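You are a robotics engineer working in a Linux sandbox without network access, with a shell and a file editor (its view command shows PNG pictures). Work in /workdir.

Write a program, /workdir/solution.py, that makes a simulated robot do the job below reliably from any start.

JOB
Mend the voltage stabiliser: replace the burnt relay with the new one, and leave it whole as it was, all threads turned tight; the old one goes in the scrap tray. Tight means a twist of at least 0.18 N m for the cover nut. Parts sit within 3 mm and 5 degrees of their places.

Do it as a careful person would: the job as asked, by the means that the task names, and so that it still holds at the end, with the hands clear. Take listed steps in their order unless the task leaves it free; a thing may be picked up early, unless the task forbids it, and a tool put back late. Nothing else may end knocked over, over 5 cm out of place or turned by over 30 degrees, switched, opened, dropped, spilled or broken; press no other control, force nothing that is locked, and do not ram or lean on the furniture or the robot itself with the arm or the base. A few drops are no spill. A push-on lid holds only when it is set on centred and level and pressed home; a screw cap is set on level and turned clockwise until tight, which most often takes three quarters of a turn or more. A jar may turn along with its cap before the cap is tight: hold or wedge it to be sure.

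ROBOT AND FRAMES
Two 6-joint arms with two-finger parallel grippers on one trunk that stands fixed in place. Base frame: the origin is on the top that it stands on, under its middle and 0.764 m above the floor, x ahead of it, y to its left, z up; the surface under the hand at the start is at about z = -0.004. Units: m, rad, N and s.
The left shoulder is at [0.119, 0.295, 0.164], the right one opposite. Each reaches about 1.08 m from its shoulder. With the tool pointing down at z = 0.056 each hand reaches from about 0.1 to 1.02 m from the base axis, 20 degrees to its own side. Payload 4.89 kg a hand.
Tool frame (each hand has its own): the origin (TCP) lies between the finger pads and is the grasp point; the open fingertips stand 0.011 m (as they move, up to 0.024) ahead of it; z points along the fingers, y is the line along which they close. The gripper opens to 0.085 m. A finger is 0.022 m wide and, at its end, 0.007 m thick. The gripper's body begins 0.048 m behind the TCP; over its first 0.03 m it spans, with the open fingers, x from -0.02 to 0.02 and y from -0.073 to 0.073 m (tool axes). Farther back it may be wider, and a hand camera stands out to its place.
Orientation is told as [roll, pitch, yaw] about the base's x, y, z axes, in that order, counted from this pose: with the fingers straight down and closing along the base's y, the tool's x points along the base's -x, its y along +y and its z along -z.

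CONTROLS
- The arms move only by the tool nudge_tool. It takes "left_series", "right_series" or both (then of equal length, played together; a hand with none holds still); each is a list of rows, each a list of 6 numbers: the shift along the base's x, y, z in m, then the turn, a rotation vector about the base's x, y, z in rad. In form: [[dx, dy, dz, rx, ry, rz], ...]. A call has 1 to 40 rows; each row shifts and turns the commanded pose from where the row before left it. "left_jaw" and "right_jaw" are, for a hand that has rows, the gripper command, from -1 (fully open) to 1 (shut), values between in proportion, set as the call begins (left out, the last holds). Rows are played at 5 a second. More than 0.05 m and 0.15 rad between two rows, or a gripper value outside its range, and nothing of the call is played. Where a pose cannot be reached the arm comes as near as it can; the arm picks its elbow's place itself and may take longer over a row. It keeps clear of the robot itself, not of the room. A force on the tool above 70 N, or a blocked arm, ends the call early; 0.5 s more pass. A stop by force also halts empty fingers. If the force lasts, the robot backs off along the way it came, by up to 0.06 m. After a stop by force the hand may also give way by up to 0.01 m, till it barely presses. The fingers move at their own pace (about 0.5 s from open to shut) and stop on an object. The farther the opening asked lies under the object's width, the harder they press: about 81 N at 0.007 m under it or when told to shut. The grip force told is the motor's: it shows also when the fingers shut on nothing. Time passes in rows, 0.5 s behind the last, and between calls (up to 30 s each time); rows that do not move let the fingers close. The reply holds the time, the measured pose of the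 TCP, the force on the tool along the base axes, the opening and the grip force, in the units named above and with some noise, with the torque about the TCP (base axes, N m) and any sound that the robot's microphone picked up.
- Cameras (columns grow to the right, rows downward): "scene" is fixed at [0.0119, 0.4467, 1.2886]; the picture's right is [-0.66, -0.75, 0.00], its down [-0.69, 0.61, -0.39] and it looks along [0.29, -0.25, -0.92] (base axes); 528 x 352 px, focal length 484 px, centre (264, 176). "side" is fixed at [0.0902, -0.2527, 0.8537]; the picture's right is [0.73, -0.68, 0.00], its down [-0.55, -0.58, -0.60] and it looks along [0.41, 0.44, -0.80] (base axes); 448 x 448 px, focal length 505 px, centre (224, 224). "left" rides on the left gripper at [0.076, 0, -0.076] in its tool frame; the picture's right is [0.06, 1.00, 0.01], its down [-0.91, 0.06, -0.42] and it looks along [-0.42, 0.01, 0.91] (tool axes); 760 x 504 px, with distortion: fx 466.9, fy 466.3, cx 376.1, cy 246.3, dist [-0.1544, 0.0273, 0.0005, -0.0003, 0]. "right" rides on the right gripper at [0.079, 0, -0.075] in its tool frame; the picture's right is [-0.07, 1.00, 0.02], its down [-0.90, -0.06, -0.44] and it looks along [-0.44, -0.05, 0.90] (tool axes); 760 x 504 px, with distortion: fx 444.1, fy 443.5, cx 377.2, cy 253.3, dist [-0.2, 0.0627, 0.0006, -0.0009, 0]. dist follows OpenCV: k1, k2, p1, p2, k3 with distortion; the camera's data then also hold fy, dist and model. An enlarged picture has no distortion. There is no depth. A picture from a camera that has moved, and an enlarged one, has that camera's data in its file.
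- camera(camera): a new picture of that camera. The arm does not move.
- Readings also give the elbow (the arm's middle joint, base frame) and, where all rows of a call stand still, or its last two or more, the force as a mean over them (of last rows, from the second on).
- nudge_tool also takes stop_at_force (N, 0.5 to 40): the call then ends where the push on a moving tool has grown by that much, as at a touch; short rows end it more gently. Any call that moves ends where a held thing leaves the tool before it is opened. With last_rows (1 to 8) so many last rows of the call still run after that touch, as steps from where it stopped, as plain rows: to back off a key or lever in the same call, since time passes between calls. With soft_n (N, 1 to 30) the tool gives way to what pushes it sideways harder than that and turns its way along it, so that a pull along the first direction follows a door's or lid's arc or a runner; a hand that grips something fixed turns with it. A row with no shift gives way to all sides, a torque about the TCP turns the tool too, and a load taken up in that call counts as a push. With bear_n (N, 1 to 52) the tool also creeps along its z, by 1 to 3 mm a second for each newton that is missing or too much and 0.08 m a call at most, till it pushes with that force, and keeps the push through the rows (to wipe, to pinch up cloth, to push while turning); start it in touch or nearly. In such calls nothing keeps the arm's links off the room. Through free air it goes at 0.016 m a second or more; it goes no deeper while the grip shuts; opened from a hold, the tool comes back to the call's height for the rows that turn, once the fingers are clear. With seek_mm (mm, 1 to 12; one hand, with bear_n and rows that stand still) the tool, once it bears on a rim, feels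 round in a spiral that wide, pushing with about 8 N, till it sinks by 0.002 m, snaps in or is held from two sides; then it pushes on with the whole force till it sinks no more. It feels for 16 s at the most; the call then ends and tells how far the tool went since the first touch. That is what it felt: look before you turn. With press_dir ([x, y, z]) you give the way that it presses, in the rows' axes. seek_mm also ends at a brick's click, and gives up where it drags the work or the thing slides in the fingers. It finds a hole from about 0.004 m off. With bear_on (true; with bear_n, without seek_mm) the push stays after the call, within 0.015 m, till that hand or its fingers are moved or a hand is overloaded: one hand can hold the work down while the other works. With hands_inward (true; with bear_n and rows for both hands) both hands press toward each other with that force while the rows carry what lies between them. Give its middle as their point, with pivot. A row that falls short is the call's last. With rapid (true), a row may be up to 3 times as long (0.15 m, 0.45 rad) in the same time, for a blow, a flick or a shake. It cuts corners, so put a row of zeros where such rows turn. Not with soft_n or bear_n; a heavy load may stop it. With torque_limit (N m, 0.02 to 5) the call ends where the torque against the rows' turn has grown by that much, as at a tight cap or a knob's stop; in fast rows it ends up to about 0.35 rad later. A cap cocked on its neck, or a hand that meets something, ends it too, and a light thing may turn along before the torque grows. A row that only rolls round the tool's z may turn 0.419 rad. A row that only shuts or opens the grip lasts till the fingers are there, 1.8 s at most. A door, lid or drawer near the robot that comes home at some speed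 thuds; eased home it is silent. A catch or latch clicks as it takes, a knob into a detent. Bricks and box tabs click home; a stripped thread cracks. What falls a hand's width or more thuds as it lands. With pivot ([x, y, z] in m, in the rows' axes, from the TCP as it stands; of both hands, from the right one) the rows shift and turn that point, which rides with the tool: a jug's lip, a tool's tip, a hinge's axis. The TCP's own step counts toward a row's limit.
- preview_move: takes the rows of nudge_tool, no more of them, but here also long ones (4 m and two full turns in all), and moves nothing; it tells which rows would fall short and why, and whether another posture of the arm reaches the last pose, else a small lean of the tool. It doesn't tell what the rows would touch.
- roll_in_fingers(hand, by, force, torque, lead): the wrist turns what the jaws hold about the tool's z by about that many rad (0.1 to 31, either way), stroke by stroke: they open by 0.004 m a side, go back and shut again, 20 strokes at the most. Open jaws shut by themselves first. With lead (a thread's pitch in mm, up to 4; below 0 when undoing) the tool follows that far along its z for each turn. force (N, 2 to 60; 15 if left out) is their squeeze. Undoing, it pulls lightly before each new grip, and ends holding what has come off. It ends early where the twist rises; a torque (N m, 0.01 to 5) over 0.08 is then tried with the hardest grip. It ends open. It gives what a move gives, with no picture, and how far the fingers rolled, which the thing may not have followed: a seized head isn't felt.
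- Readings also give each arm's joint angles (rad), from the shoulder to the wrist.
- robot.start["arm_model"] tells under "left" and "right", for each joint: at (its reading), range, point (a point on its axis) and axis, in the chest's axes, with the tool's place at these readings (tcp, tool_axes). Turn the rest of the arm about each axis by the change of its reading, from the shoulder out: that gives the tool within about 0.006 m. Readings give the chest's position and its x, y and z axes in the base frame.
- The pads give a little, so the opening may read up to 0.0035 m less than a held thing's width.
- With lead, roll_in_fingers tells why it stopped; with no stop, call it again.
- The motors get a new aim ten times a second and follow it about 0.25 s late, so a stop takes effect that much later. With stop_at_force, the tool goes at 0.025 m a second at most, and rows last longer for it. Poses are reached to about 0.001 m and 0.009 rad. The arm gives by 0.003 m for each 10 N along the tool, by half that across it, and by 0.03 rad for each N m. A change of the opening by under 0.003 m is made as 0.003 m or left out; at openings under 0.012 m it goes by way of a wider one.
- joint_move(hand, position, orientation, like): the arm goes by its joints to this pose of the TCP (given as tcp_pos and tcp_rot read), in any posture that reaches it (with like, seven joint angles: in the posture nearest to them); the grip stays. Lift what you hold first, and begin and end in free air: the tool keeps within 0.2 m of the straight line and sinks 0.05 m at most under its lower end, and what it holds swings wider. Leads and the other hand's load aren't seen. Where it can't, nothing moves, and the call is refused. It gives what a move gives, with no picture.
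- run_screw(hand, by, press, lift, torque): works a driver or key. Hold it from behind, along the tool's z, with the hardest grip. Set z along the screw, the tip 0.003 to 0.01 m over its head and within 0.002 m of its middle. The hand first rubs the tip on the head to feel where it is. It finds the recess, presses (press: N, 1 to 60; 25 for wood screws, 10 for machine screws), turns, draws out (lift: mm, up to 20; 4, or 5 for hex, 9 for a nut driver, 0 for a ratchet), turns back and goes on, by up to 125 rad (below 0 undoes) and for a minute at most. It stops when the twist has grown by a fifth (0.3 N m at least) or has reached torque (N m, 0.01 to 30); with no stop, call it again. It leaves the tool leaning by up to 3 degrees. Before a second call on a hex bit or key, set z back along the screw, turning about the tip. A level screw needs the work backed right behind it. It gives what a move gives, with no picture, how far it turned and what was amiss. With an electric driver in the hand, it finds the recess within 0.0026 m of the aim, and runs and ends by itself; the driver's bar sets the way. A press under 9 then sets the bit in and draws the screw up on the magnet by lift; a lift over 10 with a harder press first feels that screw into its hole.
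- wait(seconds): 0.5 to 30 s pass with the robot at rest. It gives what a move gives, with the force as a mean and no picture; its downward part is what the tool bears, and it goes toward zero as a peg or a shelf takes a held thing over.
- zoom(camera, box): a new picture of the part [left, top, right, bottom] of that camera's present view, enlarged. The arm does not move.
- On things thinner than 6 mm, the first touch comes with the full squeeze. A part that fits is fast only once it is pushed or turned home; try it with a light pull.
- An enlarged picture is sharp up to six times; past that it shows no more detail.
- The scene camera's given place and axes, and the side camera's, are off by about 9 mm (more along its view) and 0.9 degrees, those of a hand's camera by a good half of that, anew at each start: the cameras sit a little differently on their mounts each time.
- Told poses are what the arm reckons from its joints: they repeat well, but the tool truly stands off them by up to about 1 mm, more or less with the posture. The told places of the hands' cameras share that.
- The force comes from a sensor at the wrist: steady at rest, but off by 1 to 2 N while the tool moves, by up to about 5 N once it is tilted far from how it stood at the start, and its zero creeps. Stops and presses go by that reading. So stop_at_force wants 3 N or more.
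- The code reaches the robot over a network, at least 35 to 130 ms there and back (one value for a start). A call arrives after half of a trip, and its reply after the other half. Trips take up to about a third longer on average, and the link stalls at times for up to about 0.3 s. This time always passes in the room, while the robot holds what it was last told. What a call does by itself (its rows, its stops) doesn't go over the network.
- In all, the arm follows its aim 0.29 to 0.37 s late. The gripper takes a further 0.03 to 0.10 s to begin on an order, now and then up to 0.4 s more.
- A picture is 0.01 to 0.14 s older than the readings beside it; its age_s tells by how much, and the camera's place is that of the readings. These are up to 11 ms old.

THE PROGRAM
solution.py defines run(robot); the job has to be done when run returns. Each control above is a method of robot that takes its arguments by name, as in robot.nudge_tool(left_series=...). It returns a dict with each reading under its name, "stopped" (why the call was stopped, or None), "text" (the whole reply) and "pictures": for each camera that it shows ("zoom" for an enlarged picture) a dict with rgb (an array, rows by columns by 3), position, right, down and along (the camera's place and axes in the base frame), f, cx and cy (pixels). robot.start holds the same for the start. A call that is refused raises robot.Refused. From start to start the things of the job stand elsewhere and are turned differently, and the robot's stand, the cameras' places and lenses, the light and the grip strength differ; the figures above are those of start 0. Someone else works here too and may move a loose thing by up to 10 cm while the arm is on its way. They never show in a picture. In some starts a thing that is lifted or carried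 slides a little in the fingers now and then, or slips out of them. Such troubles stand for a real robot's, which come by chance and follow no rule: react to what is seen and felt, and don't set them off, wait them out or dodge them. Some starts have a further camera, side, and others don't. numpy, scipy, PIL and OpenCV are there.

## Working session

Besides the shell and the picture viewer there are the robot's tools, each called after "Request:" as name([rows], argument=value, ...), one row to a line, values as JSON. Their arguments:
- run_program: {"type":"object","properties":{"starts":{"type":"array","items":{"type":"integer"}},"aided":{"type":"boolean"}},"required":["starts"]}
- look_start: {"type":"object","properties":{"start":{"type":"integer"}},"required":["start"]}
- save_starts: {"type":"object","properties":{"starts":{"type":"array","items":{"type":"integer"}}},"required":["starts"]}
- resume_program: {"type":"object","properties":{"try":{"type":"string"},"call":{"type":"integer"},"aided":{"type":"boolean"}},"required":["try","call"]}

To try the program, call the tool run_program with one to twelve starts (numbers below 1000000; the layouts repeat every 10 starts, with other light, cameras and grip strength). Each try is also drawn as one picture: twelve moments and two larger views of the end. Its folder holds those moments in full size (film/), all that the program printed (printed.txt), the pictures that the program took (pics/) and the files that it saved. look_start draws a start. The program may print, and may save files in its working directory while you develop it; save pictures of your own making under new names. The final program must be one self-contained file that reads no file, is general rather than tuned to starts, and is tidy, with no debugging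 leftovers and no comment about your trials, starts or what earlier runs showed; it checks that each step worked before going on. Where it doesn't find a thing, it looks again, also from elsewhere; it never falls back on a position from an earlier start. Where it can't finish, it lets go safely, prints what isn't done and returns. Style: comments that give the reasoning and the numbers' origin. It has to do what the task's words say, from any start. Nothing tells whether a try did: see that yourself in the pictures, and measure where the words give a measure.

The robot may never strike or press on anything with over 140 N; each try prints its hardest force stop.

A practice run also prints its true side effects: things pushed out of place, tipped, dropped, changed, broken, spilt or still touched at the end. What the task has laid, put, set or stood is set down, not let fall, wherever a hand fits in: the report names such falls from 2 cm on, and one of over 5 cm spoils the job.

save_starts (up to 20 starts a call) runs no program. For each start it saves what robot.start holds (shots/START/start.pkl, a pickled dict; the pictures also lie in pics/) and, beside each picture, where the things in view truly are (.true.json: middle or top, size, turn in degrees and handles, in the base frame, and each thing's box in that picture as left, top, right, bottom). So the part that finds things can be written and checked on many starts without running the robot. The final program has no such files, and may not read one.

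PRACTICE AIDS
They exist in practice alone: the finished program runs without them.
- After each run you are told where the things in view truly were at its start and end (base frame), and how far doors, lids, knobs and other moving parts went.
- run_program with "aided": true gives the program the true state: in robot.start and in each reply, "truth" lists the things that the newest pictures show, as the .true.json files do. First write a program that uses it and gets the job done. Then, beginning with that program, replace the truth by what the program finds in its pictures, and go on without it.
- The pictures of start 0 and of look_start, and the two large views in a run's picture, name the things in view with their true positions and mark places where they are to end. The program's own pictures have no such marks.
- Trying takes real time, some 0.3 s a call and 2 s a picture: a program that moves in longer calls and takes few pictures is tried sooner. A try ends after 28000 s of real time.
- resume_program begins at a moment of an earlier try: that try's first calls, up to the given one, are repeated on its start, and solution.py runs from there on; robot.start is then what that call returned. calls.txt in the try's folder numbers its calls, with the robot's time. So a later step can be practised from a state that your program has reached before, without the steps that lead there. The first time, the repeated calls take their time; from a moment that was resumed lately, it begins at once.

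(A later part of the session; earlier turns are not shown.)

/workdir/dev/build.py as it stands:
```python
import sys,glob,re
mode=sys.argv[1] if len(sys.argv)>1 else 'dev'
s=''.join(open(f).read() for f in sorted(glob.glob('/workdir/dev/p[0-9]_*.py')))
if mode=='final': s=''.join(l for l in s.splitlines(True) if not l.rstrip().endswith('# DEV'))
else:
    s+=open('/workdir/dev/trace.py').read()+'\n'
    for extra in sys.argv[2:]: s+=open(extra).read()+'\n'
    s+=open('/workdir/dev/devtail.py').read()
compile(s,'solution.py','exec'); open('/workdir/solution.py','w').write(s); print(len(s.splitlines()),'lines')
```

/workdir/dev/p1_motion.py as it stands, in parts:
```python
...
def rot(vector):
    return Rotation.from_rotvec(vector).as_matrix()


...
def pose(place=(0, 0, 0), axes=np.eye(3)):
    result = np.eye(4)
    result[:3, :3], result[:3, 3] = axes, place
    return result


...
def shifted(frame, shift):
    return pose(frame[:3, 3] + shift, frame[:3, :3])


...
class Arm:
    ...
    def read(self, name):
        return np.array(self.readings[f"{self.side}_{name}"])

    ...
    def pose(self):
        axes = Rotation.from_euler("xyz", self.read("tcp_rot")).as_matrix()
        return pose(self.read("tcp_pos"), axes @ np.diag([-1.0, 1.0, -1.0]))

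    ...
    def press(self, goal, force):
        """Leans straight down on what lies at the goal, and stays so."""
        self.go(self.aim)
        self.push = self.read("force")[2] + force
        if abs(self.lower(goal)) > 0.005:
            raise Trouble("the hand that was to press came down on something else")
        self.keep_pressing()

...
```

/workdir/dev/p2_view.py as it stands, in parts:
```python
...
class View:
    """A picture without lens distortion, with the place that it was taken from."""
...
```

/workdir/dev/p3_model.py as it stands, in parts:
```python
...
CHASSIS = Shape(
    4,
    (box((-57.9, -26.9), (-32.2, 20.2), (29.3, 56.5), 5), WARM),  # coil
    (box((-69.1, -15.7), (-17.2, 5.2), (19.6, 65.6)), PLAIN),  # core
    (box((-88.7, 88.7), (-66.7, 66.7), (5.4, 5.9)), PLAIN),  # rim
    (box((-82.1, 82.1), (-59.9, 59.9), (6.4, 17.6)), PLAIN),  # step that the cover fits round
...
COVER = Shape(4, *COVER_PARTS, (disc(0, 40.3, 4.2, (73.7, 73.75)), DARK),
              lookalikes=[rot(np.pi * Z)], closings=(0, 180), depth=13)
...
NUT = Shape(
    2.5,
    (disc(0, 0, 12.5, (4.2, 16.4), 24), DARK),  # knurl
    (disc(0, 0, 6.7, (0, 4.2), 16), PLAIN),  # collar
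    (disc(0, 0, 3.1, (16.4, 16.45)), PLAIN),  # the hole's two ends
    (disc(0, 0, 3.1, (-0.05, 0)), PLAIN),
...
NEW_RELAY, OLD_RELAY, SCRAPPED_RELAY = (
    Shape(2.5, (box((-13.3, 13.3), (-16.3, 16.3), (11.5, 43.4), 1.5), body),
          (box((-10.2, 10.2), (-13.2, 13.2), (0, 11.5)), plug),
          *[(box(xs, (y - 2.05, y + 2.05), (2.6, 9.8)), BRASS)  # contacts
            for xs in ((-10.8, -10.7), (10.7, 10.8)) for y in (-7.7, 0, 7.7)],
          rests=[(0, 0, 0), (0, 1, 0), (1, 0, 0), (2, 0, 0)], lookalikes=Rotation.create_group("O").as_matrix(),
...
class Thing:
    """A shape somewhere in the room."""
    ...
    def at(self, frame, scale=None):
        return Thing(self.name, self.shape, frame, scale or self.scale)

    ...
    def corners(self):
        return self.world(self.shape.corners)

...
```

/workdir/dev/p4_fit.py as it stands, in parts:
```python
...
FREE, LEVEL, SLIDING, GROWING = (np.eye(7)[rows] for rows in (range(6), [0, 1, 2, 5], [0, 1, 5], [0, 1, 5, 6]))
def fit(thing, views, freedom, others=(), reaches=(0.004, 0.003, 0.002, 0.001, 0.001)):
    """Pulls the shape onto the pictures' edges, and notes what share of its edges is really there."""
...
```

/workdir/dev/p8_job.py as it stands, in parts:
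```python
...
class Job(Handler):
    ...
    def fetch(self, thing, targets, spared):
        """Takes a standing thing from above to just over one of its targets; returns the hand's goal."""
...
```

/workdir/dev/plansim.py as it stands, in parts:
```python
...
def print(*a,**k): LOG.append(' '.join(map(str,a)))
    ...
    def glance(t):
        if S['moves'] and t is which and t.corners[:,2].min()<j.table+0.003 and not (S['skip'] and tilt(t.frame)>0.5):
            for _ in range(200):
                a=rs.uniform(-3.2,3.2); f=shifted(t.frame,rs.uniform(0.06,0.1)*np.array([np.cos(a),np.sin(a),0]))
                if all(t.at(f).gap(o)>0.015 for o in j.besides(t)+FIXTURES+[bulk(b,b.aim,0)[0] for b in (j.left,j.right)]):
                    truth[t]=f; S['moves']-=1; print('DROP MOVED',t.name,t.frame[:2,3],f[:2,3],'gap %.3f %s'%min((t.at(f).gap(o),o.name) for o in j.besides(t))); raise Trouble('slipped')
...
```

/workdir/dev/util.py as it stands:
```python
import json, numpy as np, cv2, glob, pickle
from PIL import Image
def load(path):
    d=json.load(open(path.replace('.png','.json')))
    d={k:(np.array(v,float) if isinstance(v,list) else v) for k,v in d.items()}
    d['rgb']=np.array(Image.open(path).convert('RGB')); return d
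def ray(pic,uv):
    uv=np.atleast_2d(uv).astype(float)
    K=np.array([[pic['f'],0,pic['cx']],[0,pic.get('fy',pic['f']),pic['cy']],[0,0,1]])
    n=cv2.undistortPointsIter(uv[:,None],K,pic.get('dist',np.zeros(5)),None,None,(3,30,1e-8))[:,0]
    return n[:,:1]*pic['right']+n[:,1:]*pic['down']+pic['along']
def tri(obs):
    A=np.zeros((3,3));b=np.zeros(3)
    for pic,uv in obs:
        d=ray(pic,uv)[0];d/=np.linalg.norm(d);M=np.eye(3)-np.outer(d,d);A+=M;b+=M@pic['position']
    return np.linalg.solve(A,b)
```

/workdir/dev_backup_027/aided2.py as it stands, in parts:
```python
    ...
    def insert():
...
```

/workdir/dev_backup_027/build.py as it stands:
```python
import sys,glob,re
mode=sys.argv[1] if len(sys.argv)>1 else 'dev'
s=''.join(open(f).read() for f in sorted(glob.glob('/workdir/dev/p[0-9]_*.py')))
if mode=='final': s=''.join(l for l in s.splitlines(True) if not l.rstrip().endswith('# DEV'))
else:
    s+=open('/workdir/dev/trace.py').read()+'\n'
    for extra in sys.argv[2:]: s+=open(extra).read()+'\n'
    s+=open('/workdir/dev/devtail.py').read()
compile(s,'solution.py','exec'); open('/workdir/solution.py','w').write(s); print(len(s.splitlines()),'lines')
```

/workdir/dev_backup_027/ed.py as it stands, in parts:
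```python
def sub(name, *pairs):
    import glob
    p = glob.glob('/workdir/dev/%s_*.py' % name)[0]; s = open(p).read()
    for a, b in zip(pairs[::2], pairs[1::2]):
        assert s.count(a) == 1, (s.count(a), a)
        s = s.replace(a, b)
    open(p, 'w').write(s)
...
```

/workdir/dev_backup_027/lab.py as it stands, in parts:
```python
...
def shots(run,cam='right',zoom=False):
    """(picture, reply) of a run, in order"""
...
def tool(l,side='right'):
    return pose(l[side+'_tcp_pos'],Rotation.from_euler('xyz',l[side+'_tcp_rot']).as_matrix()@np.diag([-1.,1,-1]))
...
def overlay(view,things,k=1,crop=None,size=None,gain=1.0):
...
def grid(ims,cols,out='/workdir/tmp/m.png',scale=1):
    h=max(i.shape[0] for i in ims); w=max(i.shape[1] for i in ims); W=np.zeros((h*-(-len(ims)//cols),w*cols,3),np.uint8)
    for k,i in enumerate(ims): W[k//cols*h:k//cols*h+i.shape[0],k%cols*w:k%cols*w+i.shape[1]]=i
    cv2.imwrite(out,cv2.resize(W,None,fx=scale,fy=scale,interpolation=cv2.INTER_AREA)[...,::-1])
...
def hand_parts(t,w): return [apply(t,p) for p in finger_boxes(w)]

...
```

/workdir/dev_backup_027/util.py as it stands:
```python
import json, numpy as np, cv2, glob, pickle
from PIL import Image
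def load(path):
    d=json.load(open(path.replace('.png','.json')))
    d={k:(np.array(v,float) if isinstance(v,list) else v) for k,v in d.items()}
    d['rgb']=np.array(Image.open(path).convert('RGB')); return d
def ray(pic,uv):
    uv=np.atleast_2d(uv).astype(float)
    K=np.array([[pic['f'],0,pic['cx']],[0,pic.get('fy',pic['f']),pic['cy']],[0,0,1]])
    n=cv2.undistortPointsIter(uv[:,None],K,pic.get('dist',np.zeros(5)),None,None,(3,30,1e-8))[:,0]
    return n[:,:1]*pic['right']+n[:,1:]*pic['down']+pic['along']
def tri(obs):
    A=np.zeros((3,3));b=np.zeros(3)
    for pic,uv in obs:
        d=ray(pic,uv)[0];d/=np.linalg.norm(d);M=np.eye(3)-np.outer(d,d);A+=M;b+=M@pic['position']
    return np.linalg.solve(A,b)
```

```bash
cd /workdir && cat dev/p4_fit.py
```

```text
# ----------------------------------------------- fitting shapes to pictures

RANDOM = np.random.default_rng(0)


def lookup(image, pixels):
    pixels = pixels.astype(np.float32)
    return cv2.remap(image, pixels[..., 0], pixels[..., 1], cv2.INTER_LINEAR, borderMode=cv2.BORDER_REPLICATE)


def drawn_edges(view, samples, frames, scale):
    """For each of many poses: the samples' pixels, outward directions, colours, and which of them show."""
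    seen_from = (inv(view.frame) @ frames).astype(np.float32)
    axes, origins = seen_from[:, :3, :3].transpose(0, 2, 1), seen_from[:, None, :3, 3]
    places, first, second, colours = samples.astype(np.float32).transpose(1, 0, 2)
    points = places * np.float32(scale) @ axes + origins
    eyes = -(origins @ seen_from[:, :3, :3])[:, 0] / np.float32(scale)
    first_faces, second_faces = [eyes @ normal.T > np.sum(normal * places, axis=1) for normal in (first, second)]
    outline = first_faces != second_faces
    crease = first_faces & second_faces & (np.sum(first * second, axis=1) < 0.5)
    outward = unit(np.cross(points, np.cross(first, second) @ axes)[..., :2])
    pixels = view.centre + view.f * points[..., :2] / np.maximum(points[..., 2:], 0.01)
    shows = (outline | crease) & (lookup(view.valid, pixels) > 0)
    return pixels, np.where(first_faces[..., None], outward, -outward), colours * outline[..., None], shows


def edge_strength(steps, colours):
    """Near 1 for a clear edge. Where the part's colour is known the step must go the right way."""
    return np.where(colours.any(axis=-1), np.sum(steps * colours, axis=-1), 2.5 * np.linalg.norm(steps, axis=-1))


def edges_found(view, thing, others, reach):
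    """Looks across each visible edge, by reach metres both ways, for where it lies in the picture."""
    drawn = drawn_edges(view, thing.shape.samples, thing.frame[None], thing.scale)
    pixels, outward, colours, shows = (column[0] for column in drawn)
    points = thing.world(thing.shape.samples[:, 0])
    for other in [thing, *others]:
        shows[shows] = ~other.shape.hides(other.local(points[shows]), other.local(view.place))
    points, pixels, outward, colours = points[shows], pixels[shows], outward[shows], colours[shows]
    if len(points) < 4:
        return None
    pixel_size = np.linalg.norm(points - view.place, axis=1).mean() / view.f
    span = max(reach / pixel_size, 2.0)
    stride = max(0.5, span / 12)
    across = np.arange(-span - 2 * stride, span + 2.01 * stride, stride)
    lines = pixels[:, None] + across[:, None] * outward[:, None]
    along = outward[:, None, ::-1] * (1, -1)
    image = view.blurred(0)
    profiles = sum(lookup(image, lines + shift * along) for shift in (-2, 0, 2)) / 3  # evens out the grain
    steps = (profiles[:, :-4] - profiles[:, 4:]) / profiles.mean(axis=1, keepdims=True)
    strength, across = edge_strength(steps, colours[:, None]), across[3:-3]
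    before, middle, after = strength[:, :-2], strength[:, 1:-1], strength[:, 2:]
    merit = np.tanh(np.maximum(2 * middle, 0)) * (middle >= np.maximum(before, after))
    best = np.arange(len(points)), np.argmax(merit * (1 - 0.6 * (across / span) ** 2), axis=1)
    bend = np.minimum(before[best] - 2 * middle[best] + after[best], -1e-6)
    offsets = across[best[1]] + stride * np.clip((before[best] - after[best]) / (2 * bend), -0.5, 0.5)
    # The edge must lie in the plane through the camera and the line that was found.
    found = pixels + offsets[:, None] * outward
    normals = unit(np.cross(view.rays(found), view.rays(found + along[:, 0])))
    misses = np.sum((points - view.place) * normals, axis=1)
    return points, normals, misses, merit[best], np.full(len(points), pixel_size), np.where(colours.any(axis=1), 1, 0.4)


# The ways in which a fit may move a thing: rows of shift, turn (base axes) and growth.
FREE, LEVEL, SLIDING, GROWING = (np.eye(7)[rows] for rows in (range(6), [0, 1, 2, 5], [0, 1, 5], [0, 1, 5, 6]))


def fit(thing, views, freedom, others=(), reaches=(0.004, 0.003, 0.002, 0.001, 0.001)):
    """Pulls the shape onto the pictures' edges, and notes what share of its edges is really there."""
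    for reach in reaches:
        found = [edges for view in views if (edges := edges_found(view, thing, others, reach))]
        if not found:
            return thing.at(thing.frame)
        points, normals, misses, merit, pixel_size, telling = (np.concatenate(column) for column in zip(*found))
        levers = points - thing.frame[:3, 3]
        effect = np.column_stack([normals, np.cross(levers, normals), np.sum(levers * normals, axis=1)]) @ freedom.T
        size = np.linalg.norm(levers, axis=1).mean()
        damping = np.diag(0.05 * freedom ** 2 @ np.r_[np.ones(3), np.full(4, size ** 2)])
        change = np.zeros(len(freedom))
        for width in np.linspace(0.6, 0.2, 5) * reach:
            weights = merit ** 2 / (1 + ((misses + effect @ change) / np.maximum(width, pixel_size / 2)) ** 2)
            change = -np.linalg.solve((effect.T * weights) @ effect + damping, (effect.T * weights) @ misses)
        change = change @ freedom
        thing = thing.at(pose(thing.frame[:3, 3] + change[:3], rot(change[3:6]) @ thing.frame[:3, :3]),
                         thing.scale * np.exp(np.clip(change[6], -0.05, 0.05)))
    hits = merit ** 2 * (np.abs(misses) < np.maximum(1.5 * pixel_size, 0.0007))
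    thing.share, thing.evidence = np.average(hits, weights=telling), telling @ (hits - 0.3)
    return thing


def in_sight(view, points, others):
    seen = lookup(view.valid, view.project(points)) > 0
    for other in others:
        flat = other.local(points.reshape(-1, 3))
        eye = other.local(view.place)
        passing = np.linalg.norm(np.cross(unit(flat - eye), other.shape.mark - eye), axis=1) < other.shape.radius
        seen.ravel()[passing] &= ~other.shape.hides(flat[passing], eye)
    return seen


def spots(thing, views, area, heights, others):
    """Places where all views show a blob of the colour and size of the thing's first part."""
    step = thing.shape.mark_width / 3
    xs, ys = (np.arange(low, high + step, step) for low, high in zip(*area))
    places = np.stack(np.meshgrid(xs, ys, heights, indexing="ij"), axis=-1).reshape(len(xs), -1, 3)
    total, count = 0.0, 0.7
    for view in views:
        width = thing.shape.mark_width * view.f * 0.85 / (view.place[2] - np.mean(heights)) / 2
        inner, outer = (cv2.GaussianBlur(view.blurred(1), (0, 0), share * width) for share in (0.25, 0.9))
        blobs = np.tanh(np.log(inner / outer) @ np.float32(thing.shape.colour))
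        seen = in_sight(view, places, others)
        total, count = total + seen * lookup(blobs, view.project(places) / 2), count + seen
    merit = (total / count).reshape(len(xs), len(ys), -1)
    peaks = (merit * (merit == ndimage.maximum_filter(merit, 5))).ravel()
    best = np.argsort(-peaks)[:8]
    return places.reshape(-1, 3)[best[peaks[best] >= 0.4 * peaks.max()]]


def likeness(thing, frames, views, grain, others):
    """How well each of many poses agrees with the pictures, blurred to the given grain in metres."""
    total, count = 0.0, 0.1 * len(thing.shape.few_samples)
    marks = frames[:, :3, :3] @ thing.shape.mark + frames[:, :3, 3]
    for view in views:
        seen = in_sight(view, marks[None], others)[0]
        if seen.any():
            step = max(1.0, grain * view.f / np.median(np.linalg.norm(marks[seen] - view.place, axis=1)))
            halvings = min(int(np.log2(step) + 0.3), 4)
            pixels, outward, colours, shows = drawn_edges(view, thing.shape.few_samples, frames, thing.scale)
            inner, outer = (lookup(view.blurred(halvings), (pixels + way * outward) / 2 ** halvings)
                            for way in (-step, step))
            strength = np.tanh(edge_strength(2 * (inner - outer) / (inner + outer), colours))
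            weights = shows * seen[:, None] * np.where((colours == np.float32(thing.shape.colour)).all(axis=-1), 1, 0.4)
            total, count = total + np.sum(weights * strength, axis=1), count + weights.sum(axis=1)
    return np.zeros(len(frames)) + total / count


def set_on(thing, axes, z):
    """The height of the thing's origin when, turned like this, it rests on the level z."""
    return z - thing.scale * (axes[..., 2, :] @ thing.shape.corners.T).min(axis=-1)


def shaken(frames, shape, amount, freedom):
    """Poses of the shape's first part, each moved at random by up to about that many metres."""
    moves = RANDOM.normal(0, amount, (len(frames), len(freedom))) @ freedom * RANDOM.uniform(0.1, 1.2, (len(frames), 1))
    frames = frames.copy()
    frames[:, :3, 3] += moves[:, :3]
    frames[:, :3, :3] = rot(1.5 * moves[:, 3:6] / shape.radius) @ frames[:, :3, :3]
    return frames


def rough_search(thing, views, area, table, freedom, others):
    """The likeliest poses within the area, best first, and their likeness: many tries, bettered step by step."""
    shape, resting = thing.shape, freedom is not FREE
    turns = rot(np.outer(np.linspace(0, 2 * np.pi, 24, endpoint=False), Z))
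    axes = (turns[:, None] @ shape.rests).reshape(-1, 3, 3)
    heights = np.unique((set_on(thing, axes, table) + axes[:, 2] @ shape.mark * thing.scale).round(3))
    if not resting:
        axes = np.concatenate([axes, rot(RANDOM.normal(0, 0.3, (288, 3))) @ np.resize(axes, (288, 3, 3))])
        heights = np.arange(heights[0], heights[-1] + 0.085, 0.006)  # at most, it lies on the cover or the stud
    slack = int(shape.mark_length / shape.mark_width / 2)  # a blob may lie anywhere along a long part
    frames = np.array([pose(mark + turned[:, 0] * n * shape.mark_width, turned)
                       for mark in spots(thing, views, area, heights, others)
                       for turned in axes for n in range(-slack, slack + 1)])
    to_origin = pose(-shape.mark * thing.scale)
    if resting:
        frames[:, 2, 3] = set_on(thing, frames[:, :3, :3], table) + frames[:, 2, :3] @ shape.mark * thing.scale
    coarsest = max(0.004, shape.mark_width / 8)
    merit = np.concatenate([likeness(thing, batch @ to_origin, views, coarsest, others)
                            for batch in np.array_split(frames, 1 + len(frames) // 1000)])
    for keep, fineness in ((64, 1), (48, 1), (32, 1), (24, 0.7), (16, 0.7), (12, 0.5), (12, 0.5)):
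        kept = frames[np.argsort(-merit)[:keep]]
        frames = shaken(np.repeat(kept, 20, axis=0), shape, coarsest * fineness, freedom)
        frames[::20] = kept
        merit = likeness(thing, frames @ to_origin, views, coarsest * fineness, others).reshape(-1, 20)
        frames, merit = frames[merit.argmax(axis=1) + 20 * np.arange(len(merit))], merit.max(axis=1)
    return [(thing.at(frames[i] @ to_origin), merit[i]) for i in np.argsort(-merit)]


def best_fit(guesses, views, table, freedom, others):
    """Fits can catch on wrong edges, so the best one is shaken and turned over until that gains nothing."""
    best = None
    for _ in range(6):
        fits = [fit(guess, views, freedom, others) for guess in guesses]
        for thing in fits:  # nothing sinks into the table: each millimetre past the second costs as much as 20 edges
            thing.evidence -= 14000 * max(0, table - 0.002 - thing.corners[:, 2].min())
        found = max(fits, key=lambda thing: thing.evidence)
        if best and found.evidence < best.evidence + 3:
            break
        best, to_mark = found, pose(found.shape.mark * found.scale)
        frames = list(shaken(np.array([best.frame @ to_mark] * 10), best.shape, 0.004, freedom) @ inv(to_mark))
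        for turn in best.shape.lookalikes:
            frame = best.frame @ to_mark @ pose(axes=turn) @ inv(to_mark)
            frames.append(at_height(frame, set_on(best, frame[:3, :3], max(best.corners[:, 2].min(), table))))
        guesses = [best.at(frame) for frame in frames]
    return best


def search(thing, views, area, table, freedom, others=()):
    """The pose within the area that the pictures bear out best."""
    guesses = [guess for guess, _ in rough_search(thing, views, area, table, freedom, others)]
    return best_fit(guesses, views, table, freedom, others)


def righted(thing, up):
    """The thing's pose after the least turn about its first part that makes the direction up point upward."""
    turn = Rotation.align_vectors([Z], [up])[0].as_matrix()
    return pose(thing.mark, turn) @ pose(-thing.mark) @ thing.frame


def settled(thing, views, table, others):
    """A fit that takes the thing to rest on the table, or else to be level, if the pictures agree as well."""
    free = fit(thing, views, FREE, others)
    frame = righted(free, max([*free.frame[:3, :3].T, *-free.frame[:3, :3].T], key=lambda axis: axis[2]))
    on_table = at_height(frame, set_on(thing, frame[:3, :3], table))
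    for guess, freedom in ((on_table, SLIDING), (frame, LEVEL)):
        if abs(guess[2, 3] - frame[2, 3]) < 0.003:
            found = fit(thing.at(guess), views, freedom, others)
            if found.share > 0.9 * free.share:
                return found
    return free


def find_leaflet(views, table):
    """The leaflet is a large printed sheet that leans back: the slanting plane with the most features on it."""
    points = []
    for first, second in itertools.pairwise(views):
        a, b = matches(first, second)
        places, misses = triangulate(first, a, second, b)
        points.append(places[(misses < 0.002) & (places[:, 2] > table + 0.02) & (places[:, 2] < table + 0.3)])
    points = np.concatenate(points)
    trios = points[RANDOM.integers(len(points), size=(500, 3))]
    normals = unit(np.cross(trios[:, 1] - trios[:, 0], trios[:, 2] - trios[:, 0]))
    on_plane = np.abs(points @ normals.T - np.sum(trios[:, 0] * normals, axis=1)) < 0.003
    points = points[on_plane[:, np.argmax(on_plane.sum(axis=0) * (np.abs(np.abs(normals[:, 2]) - 0.5) < 0.35))]]
    if len(points) < 60:
        raise Trouble("the leaflet wasn't found")
    middle = np.median(points, axis=0)
    normal = np.linalg.svd(points - points.mean(axis=0), full_matrices=False)[2][2]
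    frame = level(*middle[:2], table, heading(-normal * normal[2]))  # x points to its back
    x, y, z = 1000 * apply(inv(frame), points).T
    foot, top = np.polyval(np.polyfit(z, x, 1), (0, 275)) - 5
    # It is 420 mm wide and 265 mm high; its blank margins may lie on either side of the print.
    low, high = np.percentile(y, (2, 98))
    ends = min(low - 20, high - 410), max(high + 20, low + 410)
    profile = (foot, 0), (top, 275), (top + 30, 275), (top + 30, 0)
    corners = [(depth, end, height) for end in ends for depth, height in profile]
    return Thing("leaflet", solid(4, np.array(corners)), frame)


def find_clutter(views, area, table, known):
    """Spots of the table with something small and dark on them, such as a lead."""
    xs, ys = (np.arange(low, high, 0.004) for low, high in zip(*area))
    places = np.stack(np.meshgrid(xs, ys, [table], indexing="ij"), axis=-1)[:, :, 0]
    shade = np.max([in_sight(view, places, ()) * lookup(view.blurred(1), view.project(places) / 2).mean(axis=-1)
                    for view in views], axis=0)  # the brightest view drops the arm's moving shadow
    dark = places[shade < 0.6 * ndimage.grey_closing(shade, 7)]
    return dark[np.min([thing.distance(dark) for thing in known], axis=0) > 0.03]
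```

```bash
cd /workdir && sed -n '60,90p' dev/lab.py; cat dev/p2_view.py; cat dev/ed.py; grep -n "class Thing" -A22 dev/p3_model.py
```

```text
def dataset(s):
    S=shots(f'/workdir/runs/015_start{s}'); d=np.load(f'/workdir/tmp/C{s}.npz'); C=d['C']; T={}
    for p,l in S: T.update(l['T'])
    M=mount_of(s)
    return [View(p,C,hand_parts(cam_pose(p)@inv(M),0.085)) for p,l in S],float(d['zt']),T,T['stabiliser chassis']['size'][0]/.1775
def cam_pose(p): return pose(p['position'],Rotation.from_matrix(np.column_stack([p['right'],p['down'],p['along']])).as_matrix())
def mount_of(s,side='right'):
    st=pickle.load(open(f'/workdir/shots/{s}/start.pkl','rb')); return inv(tool(st,side))@cam_pose(st['pictures'][side])
def lying(T,sc):
    t=T['new relay']; R=rot(np.radians(t['yaw'])*Z)@rot(-np.pi/2*Y)
    return Thing('r',NEW_RELAY,pose(t['centre']-R@Z*0.0217*sc,R),sc)
def check(t): return ''
def hand_parts(t,w): return [apply(t,p) for p in finger_boxes(w)]

def restore(run,k=0):
    d=pickle.load(open(run+'/dump.pkl','rb'))[k]
    class R: Refused=KeyError
    r=R(); r.start=d['readings']; j=Job(r); j.table,j.clutter,j.mount=d['table'],d['clutter'],d['mount']; j.correction[:]=d['correction']
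    by={t.name:t for t in (j.chassis,j.cover,j.nut,j.old,j.new,j.tray)}
    for n,f,sc,c in d['things']:
        t=by.get(n) or Thing(n,solid(4,c*1000)); t.frame,t.scale=f,sc; j.things.append(t)
    for a,(aim,l,g) in zip((j.left,j.right),d['arms']): a.aim,a.load,a.grip=aim,by.get(l),g
    j.d=d; return j
def why(j,arm,frame,width,*spared):
    P=bulk(arm,frame,width)
    if not arm.can_take(frame): return 'no bulk (roll %.2f)'%arm.roll(frame)
    hand=P[-1:]+([arm.load.at(frame@arm.grip)] if arm.load else []); O=j.obstacles(arm,*spared)
    g=sorted((p.gap(o),p.name+str(i),o.name+(str(k-len(O)+8) if o.name=='arm' else '')) for i,p in enumerate(P+hand[1:]) if i>=2 for k,o in enumerate(O))
    own=[min(p.gap(l) for p in hand) for l in P[:5]]
    return ' '.join('%s-%s %.0f'%(a,b,1000*d) for d,a,b in g[:2])+' own %s low %.0f'%((np.array(own)*1000).round().astype(int),1000*(min(p.corners[:,2].min() for p in hand+P[2:])-j.table))
def views_of(run,j,ns):


# ---------------------------------------------------------------- pictures

class View:
    """A picture without lens distortion, with the place that it was taken from."""

    def __init__(self, picture, correction, fingers=()):
        self.told = pose(picture["position"], Rotation.from_matrix(
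            np.column_stack([picture["right"], picture["down"], picture["along"]])).as_matrix())
        self.correction = correction  # shared by all views of a camera; calibration fills it in
        rgb = np.ascontiguousarray(picture["rgb"], np.uint8)
        self.f, self.centre = float(picture["f"]), np.array([picture["cx"], picture["cy"]], float)
        self.valid = np.ones(rgb.shape[:2], np.uint8)
        if "dist" in picture:
            lens = np.array([[self.f, 0, self.centre[0]], [0, picture["fy"], self.centre[1]], [0, 0, 1]])
            self.centre += (50, 20)  # undoing a barrel distortion widens the picture
            ideal = np.array([[self.f, 0, self.centre[0]], [0, self.f, self.centre[1]], [0, 0, 1]])
            maps = cv2.initUndistortRectifyMap(lens, np.array(picture["dist"], float), None, ideal,
                                               (rgb.shape[1] + 100, rgb.shape[0] + 40), cv2.CV_32FC1)
            rgb = cv2.remap(rgb, *maps, cv2.INTER_CUBIC, borderMode=cv2.BORDER_REPLICATE)
            self.valid = cv2.remap(self.valid, *maps, cv2.INTER_NEAREST)
        self.rgb, self.layers = rgb, {}
        for corners in fingers:
            outline = cv2.convexHull(self.project(corners).astype(np.int32))
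            cv2.fillConvexPoly(self.valid, outline, 0)
        self.valid = cv2.erode(self.valid, np.ones((7, 7), np.uint8), borderValue=0)

    @property
    def frame(self):
        return self.told @ self.correction

    @property
    def place(self):
        return self.frame[:3, 3]

    def project(self, points):
        local = apply(inv(self.frame), points)
        return self.centre + self.f * local[..., :2] / np.maximum(local[..., 2:], 0.01)

    def rays(self, pixels):
        flat = (pixels - self.centre) / self.f
        return unit(np.column_stack([flat, np.ones(len(flat))]) @ self.frame[:3, :3].T)

    def on_level(self, pixels, z):
        rays = self.rays(pixels)
        return self.place + rays * (z - self.place[2]) / rays[:, 2:]

    def blurred(self, halvings):
        """The picture at 1 / 2 ** halvings of its size. The offset keeps the grain in black parts from counting."""
        if halvings not in self.layers:
            self.layers[halvings] = (cv2.pyrDown(self.blurred(halvings - 1)) if halvings else
                                     cv2.GaussianBlur(self.rgb.astype(np.float32) + 12, (0, 0), 0.6))
        return self.layers[halvings]

    def features(self):
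        """SIFT points. Dividing by the local brightness brings out the table's speckle in shadows too."""
        grey = self.rgb.mean(axis=2, dtype=np.float32) + 10
        even = np.clip(128 + 250 * np.log(grey / cv2.GaussianBlur(grey, (0, 0), 12)), 0, 255).astype(np.uint8)
        points, codes = cv2.SIFT_create(2500, contrastThreshold=0.02).detectAndCompute(even, self.valid)
        return np.array([point.pt for point in points]).reshape(-1, 2) - 0.25, codes


def matches(first, second):
    """Pixels in two views that show the same spots."""
    (pixels_a, codes_a), (pixels_b, codes_b) = first.features, second.features
    pairs = [(best.queryIdx, best.trainIdx) for best, rival in cv2.BFMatcher().knnMatch(codes_a, codes_b, k=2)
             if best.distance < 0.75 * rival.distance]
    a, b = np.array(pairs, int).reshape(-1, 2).T
    return pixels_a[a], pixels_b[b]


def triangulate(first, pixels_a, second, pixels_b):
    """Where pairs of rays come nearest to each other, and how near."""
    a, b, base = first.rays(pixels_a), second.rays(pixels_b), second.place - first.place
    cos = np.sum(a * b, axis=1)
    near_a = first.place + a * ((a @ base - cos * (b @ base)) / (1 - cos ** 2 + 1e-9))[:, None]
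    near_b = second.place + b * ((cos * (a @ base) - b @ base) / (1 - cos ** 2 + 1e-9))[:, None]
    return (near_a + near_b) / 2, np.linalg.norm(near_a - near_b, axis=1)


def calibrate(views, table, shift_too=True):
    """Corrects the camera's place on the hand till all views agree on the table's speckles; returns its height."""
    found = []
    for first, second in itertools.combinations(views, 2):
        a, b = matches(first, second)
        near = np.linalg.norm(first.on_level(a, table) - second.on_level(b, table), axis=1) < 0.04
        found.append((first, a[near], second, b[near]))
    if sum(len(a) >= 10 for _, a, _, _ in found) < 5:
        raise Trouble("too few pictures of the table matched each other")
    correction = views[0].correction

    def misses(guess):
        correction[:] = pose(guess[:3] * shift_too, rot(guess[3:6]))
        return np.concatenate([(first.on_level(a, guess[6]) - second.on_level(b, guess[6]))[:, :2].ravel()
                               for first, a, second, b in found])

    guess = np.r_[np.zeros(6), table]
    for width in (0.004, 0.001, 0.0004):
        guess = least_squares(misses, guess, loss="cauchy", f_scale=width, x_scale=0.01).x
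    print("   calibration", (guess * 1000).round(1), np.mean(np.abs(misses(guess)) < 0.0006).round(2), [len(f[1]) for f in found])  # DEV
    if np.mean(np.abs(misses(guess)) < 0.0006) < 0.4:
        correction[:] = np.eye(4)
        raise Trouble("the pictures of the table disagreed")
    return guess[6]
def sub(name, *pairs):
    import glob
    p = glob.glob('/workdir/dev/%s_*.py' % name)[0]; s = open(p).read()
    for a, b in zip(pairs[::2], pairs[1::2]):
        assert s.count(a) == 1, (s.count(a), a)
        s = s.replace(a, b)
    open(p, 'w').write(s)
def redef(name, head, text):
    """replace the def that begins with this line"""
    import glob, re
    p = glob.glob('/workdir/dev/%s_*.py' % name)[0]; L = open(p).read().split('\n')
    i = [k for k, l in enumerate(L) if l.strip().startswith(head)]; assert len(i) == 1, (head, i); i = i[0]
    ind = len(L[i]) - len(L[i].lstrip()); j = i + 1
    while j < len(L) and (not L[j].strip() or len(L[j]) - len(L[j].lstrip()) > ind): j += 1
    while not L[j - 1].strip(): j -= 1
    if not text:
        while j < len(L) and not L[j].strip(): j += 1
    open(p, 'w').write('\n'.join(L[:i] + (text.strip('\n').split('\n') if text else []) + L[j:]))
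133:class Thing:
134-    """A shape somewhere in the room."""
135-
136-    def __init__(self, name, shape, frame=None, scale=1.0):
137-        self.name, self.shape, self.frame, self.scale = name, shape, frame, scale
138-        self.share = self.evidence = 0.0  # how well pictures bear this pose out; see fit
139-
140-    def at(self, frame, scale=None):
141-        return Thing(self.name, self.shape, frame, scale or self.scale)
142-
143-    def world(self, points):
144-        return apply(self.frame, np.asarray(points) * self.scale)
145-
146-    def local(self, points):
147-        return apply(inv(self.frame), points) / self.scale
148-
149-    @property
150-    def mark(self):
151-        return self.world(self.shape.mark)
152-
153-    @property
154-    def corners(self):
155-        return self.world(self.shape.corners)
```

```bash
cd /workdir && cat > tmp/gl.py <<'E'
import sys,re; sys.path.insert(0,'/workdir/dev')
from lab import *
rng=np.random.default_rng(1); ims=[]
for run in sorted(glob.glob('runs/040_*')+glob.glob('runs/039_*')+glob.glob('runs/028_*')):
    tr=open(run+'/trace.txt').read()
    g=np.array([float(x) for x in re.findall(r'calibration \[([^\]]*)\]',tr)[-1].split()])/1000
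    C=pose(g[:3],rot(g[3:6])); table=g[6]; sc=float(re.findall(r'box \S+ (\S+)',tr)[-1]); out=[]
    for p,l in shots(run):
        if 'right_gripper_width' not in l:
            m=[x for x in re.findall(r'^#(\d+) t\d+ nudge r (\[.*?\]) (\[.*?\]) F .*? w (\S+) (\S+)',tr,re.M) if int(x[0])<l['n']][-1]
            l.update(right_tcp_pos=eval(m[1]),right_tcp_rot=eval(m[2]),right_gripper_width=float(m[3]),right_finger_force=float(m[4]))
        w=l['right_gripper_width']
        if l['right_finger_force']<8 or w<0.008: continue
        T=l['T']; name='new relay' if w>0.028 else 'cover nut' if w>0.02 else 'stabiliser cover'
        if name not in T or 'stabiliser chassis' not in T: continue
        def th(n,shape):
            t=T[n]; lo,hi=shape.corners.min(0),shape.corners.max(0)
            if shape is CHASSIS: lo[2]=0
            R=rot(np.radians(t['yaw'])*Z); return Thing(n,shape,pose(t['centre']-R@(lo+hi)/2*sc,R),sc)
        load=th(name,{'new relay':NEW_RELAY,'cover nut':NUT,'stabiliser cover':COVER}[name])
        base=th('stabiliser cover',COVER) if name=='cover nut' else th('stabiliser chassis',CHASSIS)
        v=View(p,C,hand_parts(tool(l),w))
        f=fit(base,[v],SLIDING,[load]); alarms=0; ev=[]
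        for k in range(20):
            a=rng.uniform(0,6.28); b=base.at(shifted(base.frame,rng.uniform(.02,.1)*np.array([np.cos(a),np.sin(a),0])))
            h=fit(b,[v],SLIDING,[load]); alarms+=h.evidence<-2 or np.linalg.norm(h.mark-b.mark)>0.003; ev.append(h.share)
        out.append('%s %.2f %3.0f d%.1f | %2d %.2f'%(name[-5:],f.share,f.evidence,1000*np.linalg.norm(f.mark-base.mark),alarms,max(ev)))
        if len(ims)<6: ims.append(overlay(v,[base,load]))
    print(run[-11:],'   '.join(out))
grid(ims,3,scale=0.5)
E
OMP_NUM_THREADS=1 python tmp/gl.py
```

```text
028_start40 relay 0.86 126 d1.1 | 19 0.37   cover 0.00   0 d0.0 |  8 0.61   r nut 0.81  69 d0.7 | 19 0.42
028_start41 relay 0.91 138 d0.1 | 19 0.40   cover 0.00   0 d0.0 |  0 0.00   r nut 0.62  35 d0.8 | 19 0.29
028_start42 relay 0.87 130 d1.1 | 20 0.26   cover 0.00   0 d0.0 |  0 0.00   r nut 0.80  61 d0.8 | 18 0.39
028_start43 relay 0.82 130 d0.2 | 20 0.32   cover 0.00   0 d0.0 |  0 0.07   r nut 0.75  56 d0.7 | 20 0.20
028_start44 relay 0.89 137 d0.9 | 19 0.40   cover 0.00   0 d0.0 |  6 0.63   cover 0.00   0 d0.0 |  8 0.26   r nut 0.85  70 d0.7 | 20 0.23
028_start45 relay 0.89 142 d1.0 | 19 0.36   cover 0.00   0 d0.0 |  0 0.56   r nut 0.65  36 d1.1 | 20 0.25
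028_start46 
028_start47 relay 0.90 150 d0.5 | 19 0.29   cover 0.00   0 d0.0 |  9 0.95   r nut 0.73  51 d0.7 | 19 0.30
028_start48 relay 0.88 138 d0.5 | 19 0.31   cover 0.00   0 d0.0 |  1 0.99   r nut 0.88  78 d0.4 | 20 0.16
028_start49 relay 0.86 120 d0.5 | 19 0.37   cover 0.00   0 d0.0 |  8 0.16   r nut 0.71  48 d1.0 | 19 0.34
039_start41 relay 0.90 143 d0.9 | 20 0.27   cover 0.00   0 d0.0 |  0 0.00   r nut 0.61  34 d0.1 | 20 0.21   r nut 0.81  26 d0.1 | 20 0.18   r nut 0.78  25 d0.5 | 18 0.30   r nut 0.80  26 d0.4 | 19 0.28   r nut 0.80  26 d0.1 | 20 0.27   r nut 0.80  26 d0.2 | 20 0.26   r nut 0.83  34 d0.1 | 18 0.46   r nut 0.82  34 d0.1 | 17 0.42   r nut 0.82  35 d0.1 | 15 0.38   r nut 0.82  37 d0.2 | 18 0.40   r nut 0.80  35 d0.1 | 19 0.38   r nut 0.83  39 d0.1 | 20 0.27   r nut 0.83  37 d0.2 | 18 0.38
039_start67 relay 0.86 132 d0.8 | 20 0.22   cover 0.00   0 d0.0 | 12 0.63   r nut 0.71  49 d0.8 | 20 0.18   r nut 0.80  35 d0.7 | 20 0.14   r nut 0.85  52 d0.8 | 19 0.38   r nut 0.86  51 d0.2 | 20 0.14   r nut 0.86  51 d0.7 | 20 0.15   r nut 0.85  50 d0.5 | 20 0.24   r nut 0.85  51 d0.4 | 18 0.31   r nut 0.86  53 d0.5 | 18 0.40   r nut 0.84  51 d0.2 | 19 0.33   r nut 0.85  52 d0.2 | 19 0.39   r nut 0.84  51 d0.6 | 20 0.39   r nut 0.82  49 d0.3 | 20 0.52   r nut 0.84  45 d0.5 | 19 0.53
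040_start70 relay 0.87 129 d0.6 | 20 0.23   cover 0.00   0 d0.0 |  3 0.70   r nut 0.84  71 d0.5 | 20 0.25
040_start71 relay 0.87 143 d0.6 | 18 0.28   cover 0.89   9 d0.4 |  7 0.33   r nut 0.77  77 d0.5 | 20 0.26
040_start72 relay 0.85 118 d0.4 | 20 0.41   cover 0.00   0 d0.0 |  0 0.00   cover 0.00   0 d0.0 |  0 0.00   r nut 0.78  60 d0.7 | 19 0.34
040_start73 relay 0.90 152 d0.4 | 20 0.23   cover 0.00   0 d0.0 |  0 0.79   r nut 0.77  59 d0.2 | 19 0.38
040_start74 relay 0.87 134 d0.5 | 19 0.42   cover 0.00   0 d0.0 |  1 0.65   r nut 0.86  77 d0.8 | 20 0.22
040_start75 relay 0.81 122 d0.7 | 19 0.31   cover 0.00   0 d0.0 | 11 0.20   r nut 0.62  36 d0.7 | 20 0.17
040_start76 relay 0.85 136 d0.6 | 19 0.36   cover 0.00   0 d0.0 |  0 0.00   r nut 0.74  56 d1.0 | 20 0.20
040_start77 relay 0.87 140 d0.5 | 20 0.30   cover 0.00   0 d0.0 |  1 0.53   r nut 0.71  48 d0.2 | 20 0.19
040_start78 relay 0.81 126 d0.4 | 17 0.38   cover 0.85   8 d0.9 |  9 0.45   r nut 0.85  76 d0.4 | 20 0.22
040_start79 relay 0.79 113 d0.8 | 20 0.27   cover 0.00   0 d0.0 |  0 0.00   r nut 0.64  43 d2.0 | 20 0.25
040_start87 relay 0.87 136 d0.4 | 19 0.36   cover 0.94   9 d0.4 |  9 0.96   r nut 0.70  50 d0.8 | 20 0.18
040_start97 relay 0.92 155 d0.3 | 18 0.33   cover 0.94   9 d0.6 |  8 0.81   r nut 0.72  63 d0.5 | 19 0.29
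```

```bash
cd /workdir && python - <<'E'
import sys; sys.path.insert(0,'dev')
from ed import sub
sub('p8', """        self.right.press(goal, 32)
""", """        self.glance(self.chassis)
        self.right.press(goal, 32)
""", """            goal = self.fetch(self.new, seats, [self.chassis])
""", """            goal = self.fetch(self.new, seats, [self.chassis])
            self.glance(self.chassis)
""")
E
python dev/build.py dev
```

```text
1811 lines
```

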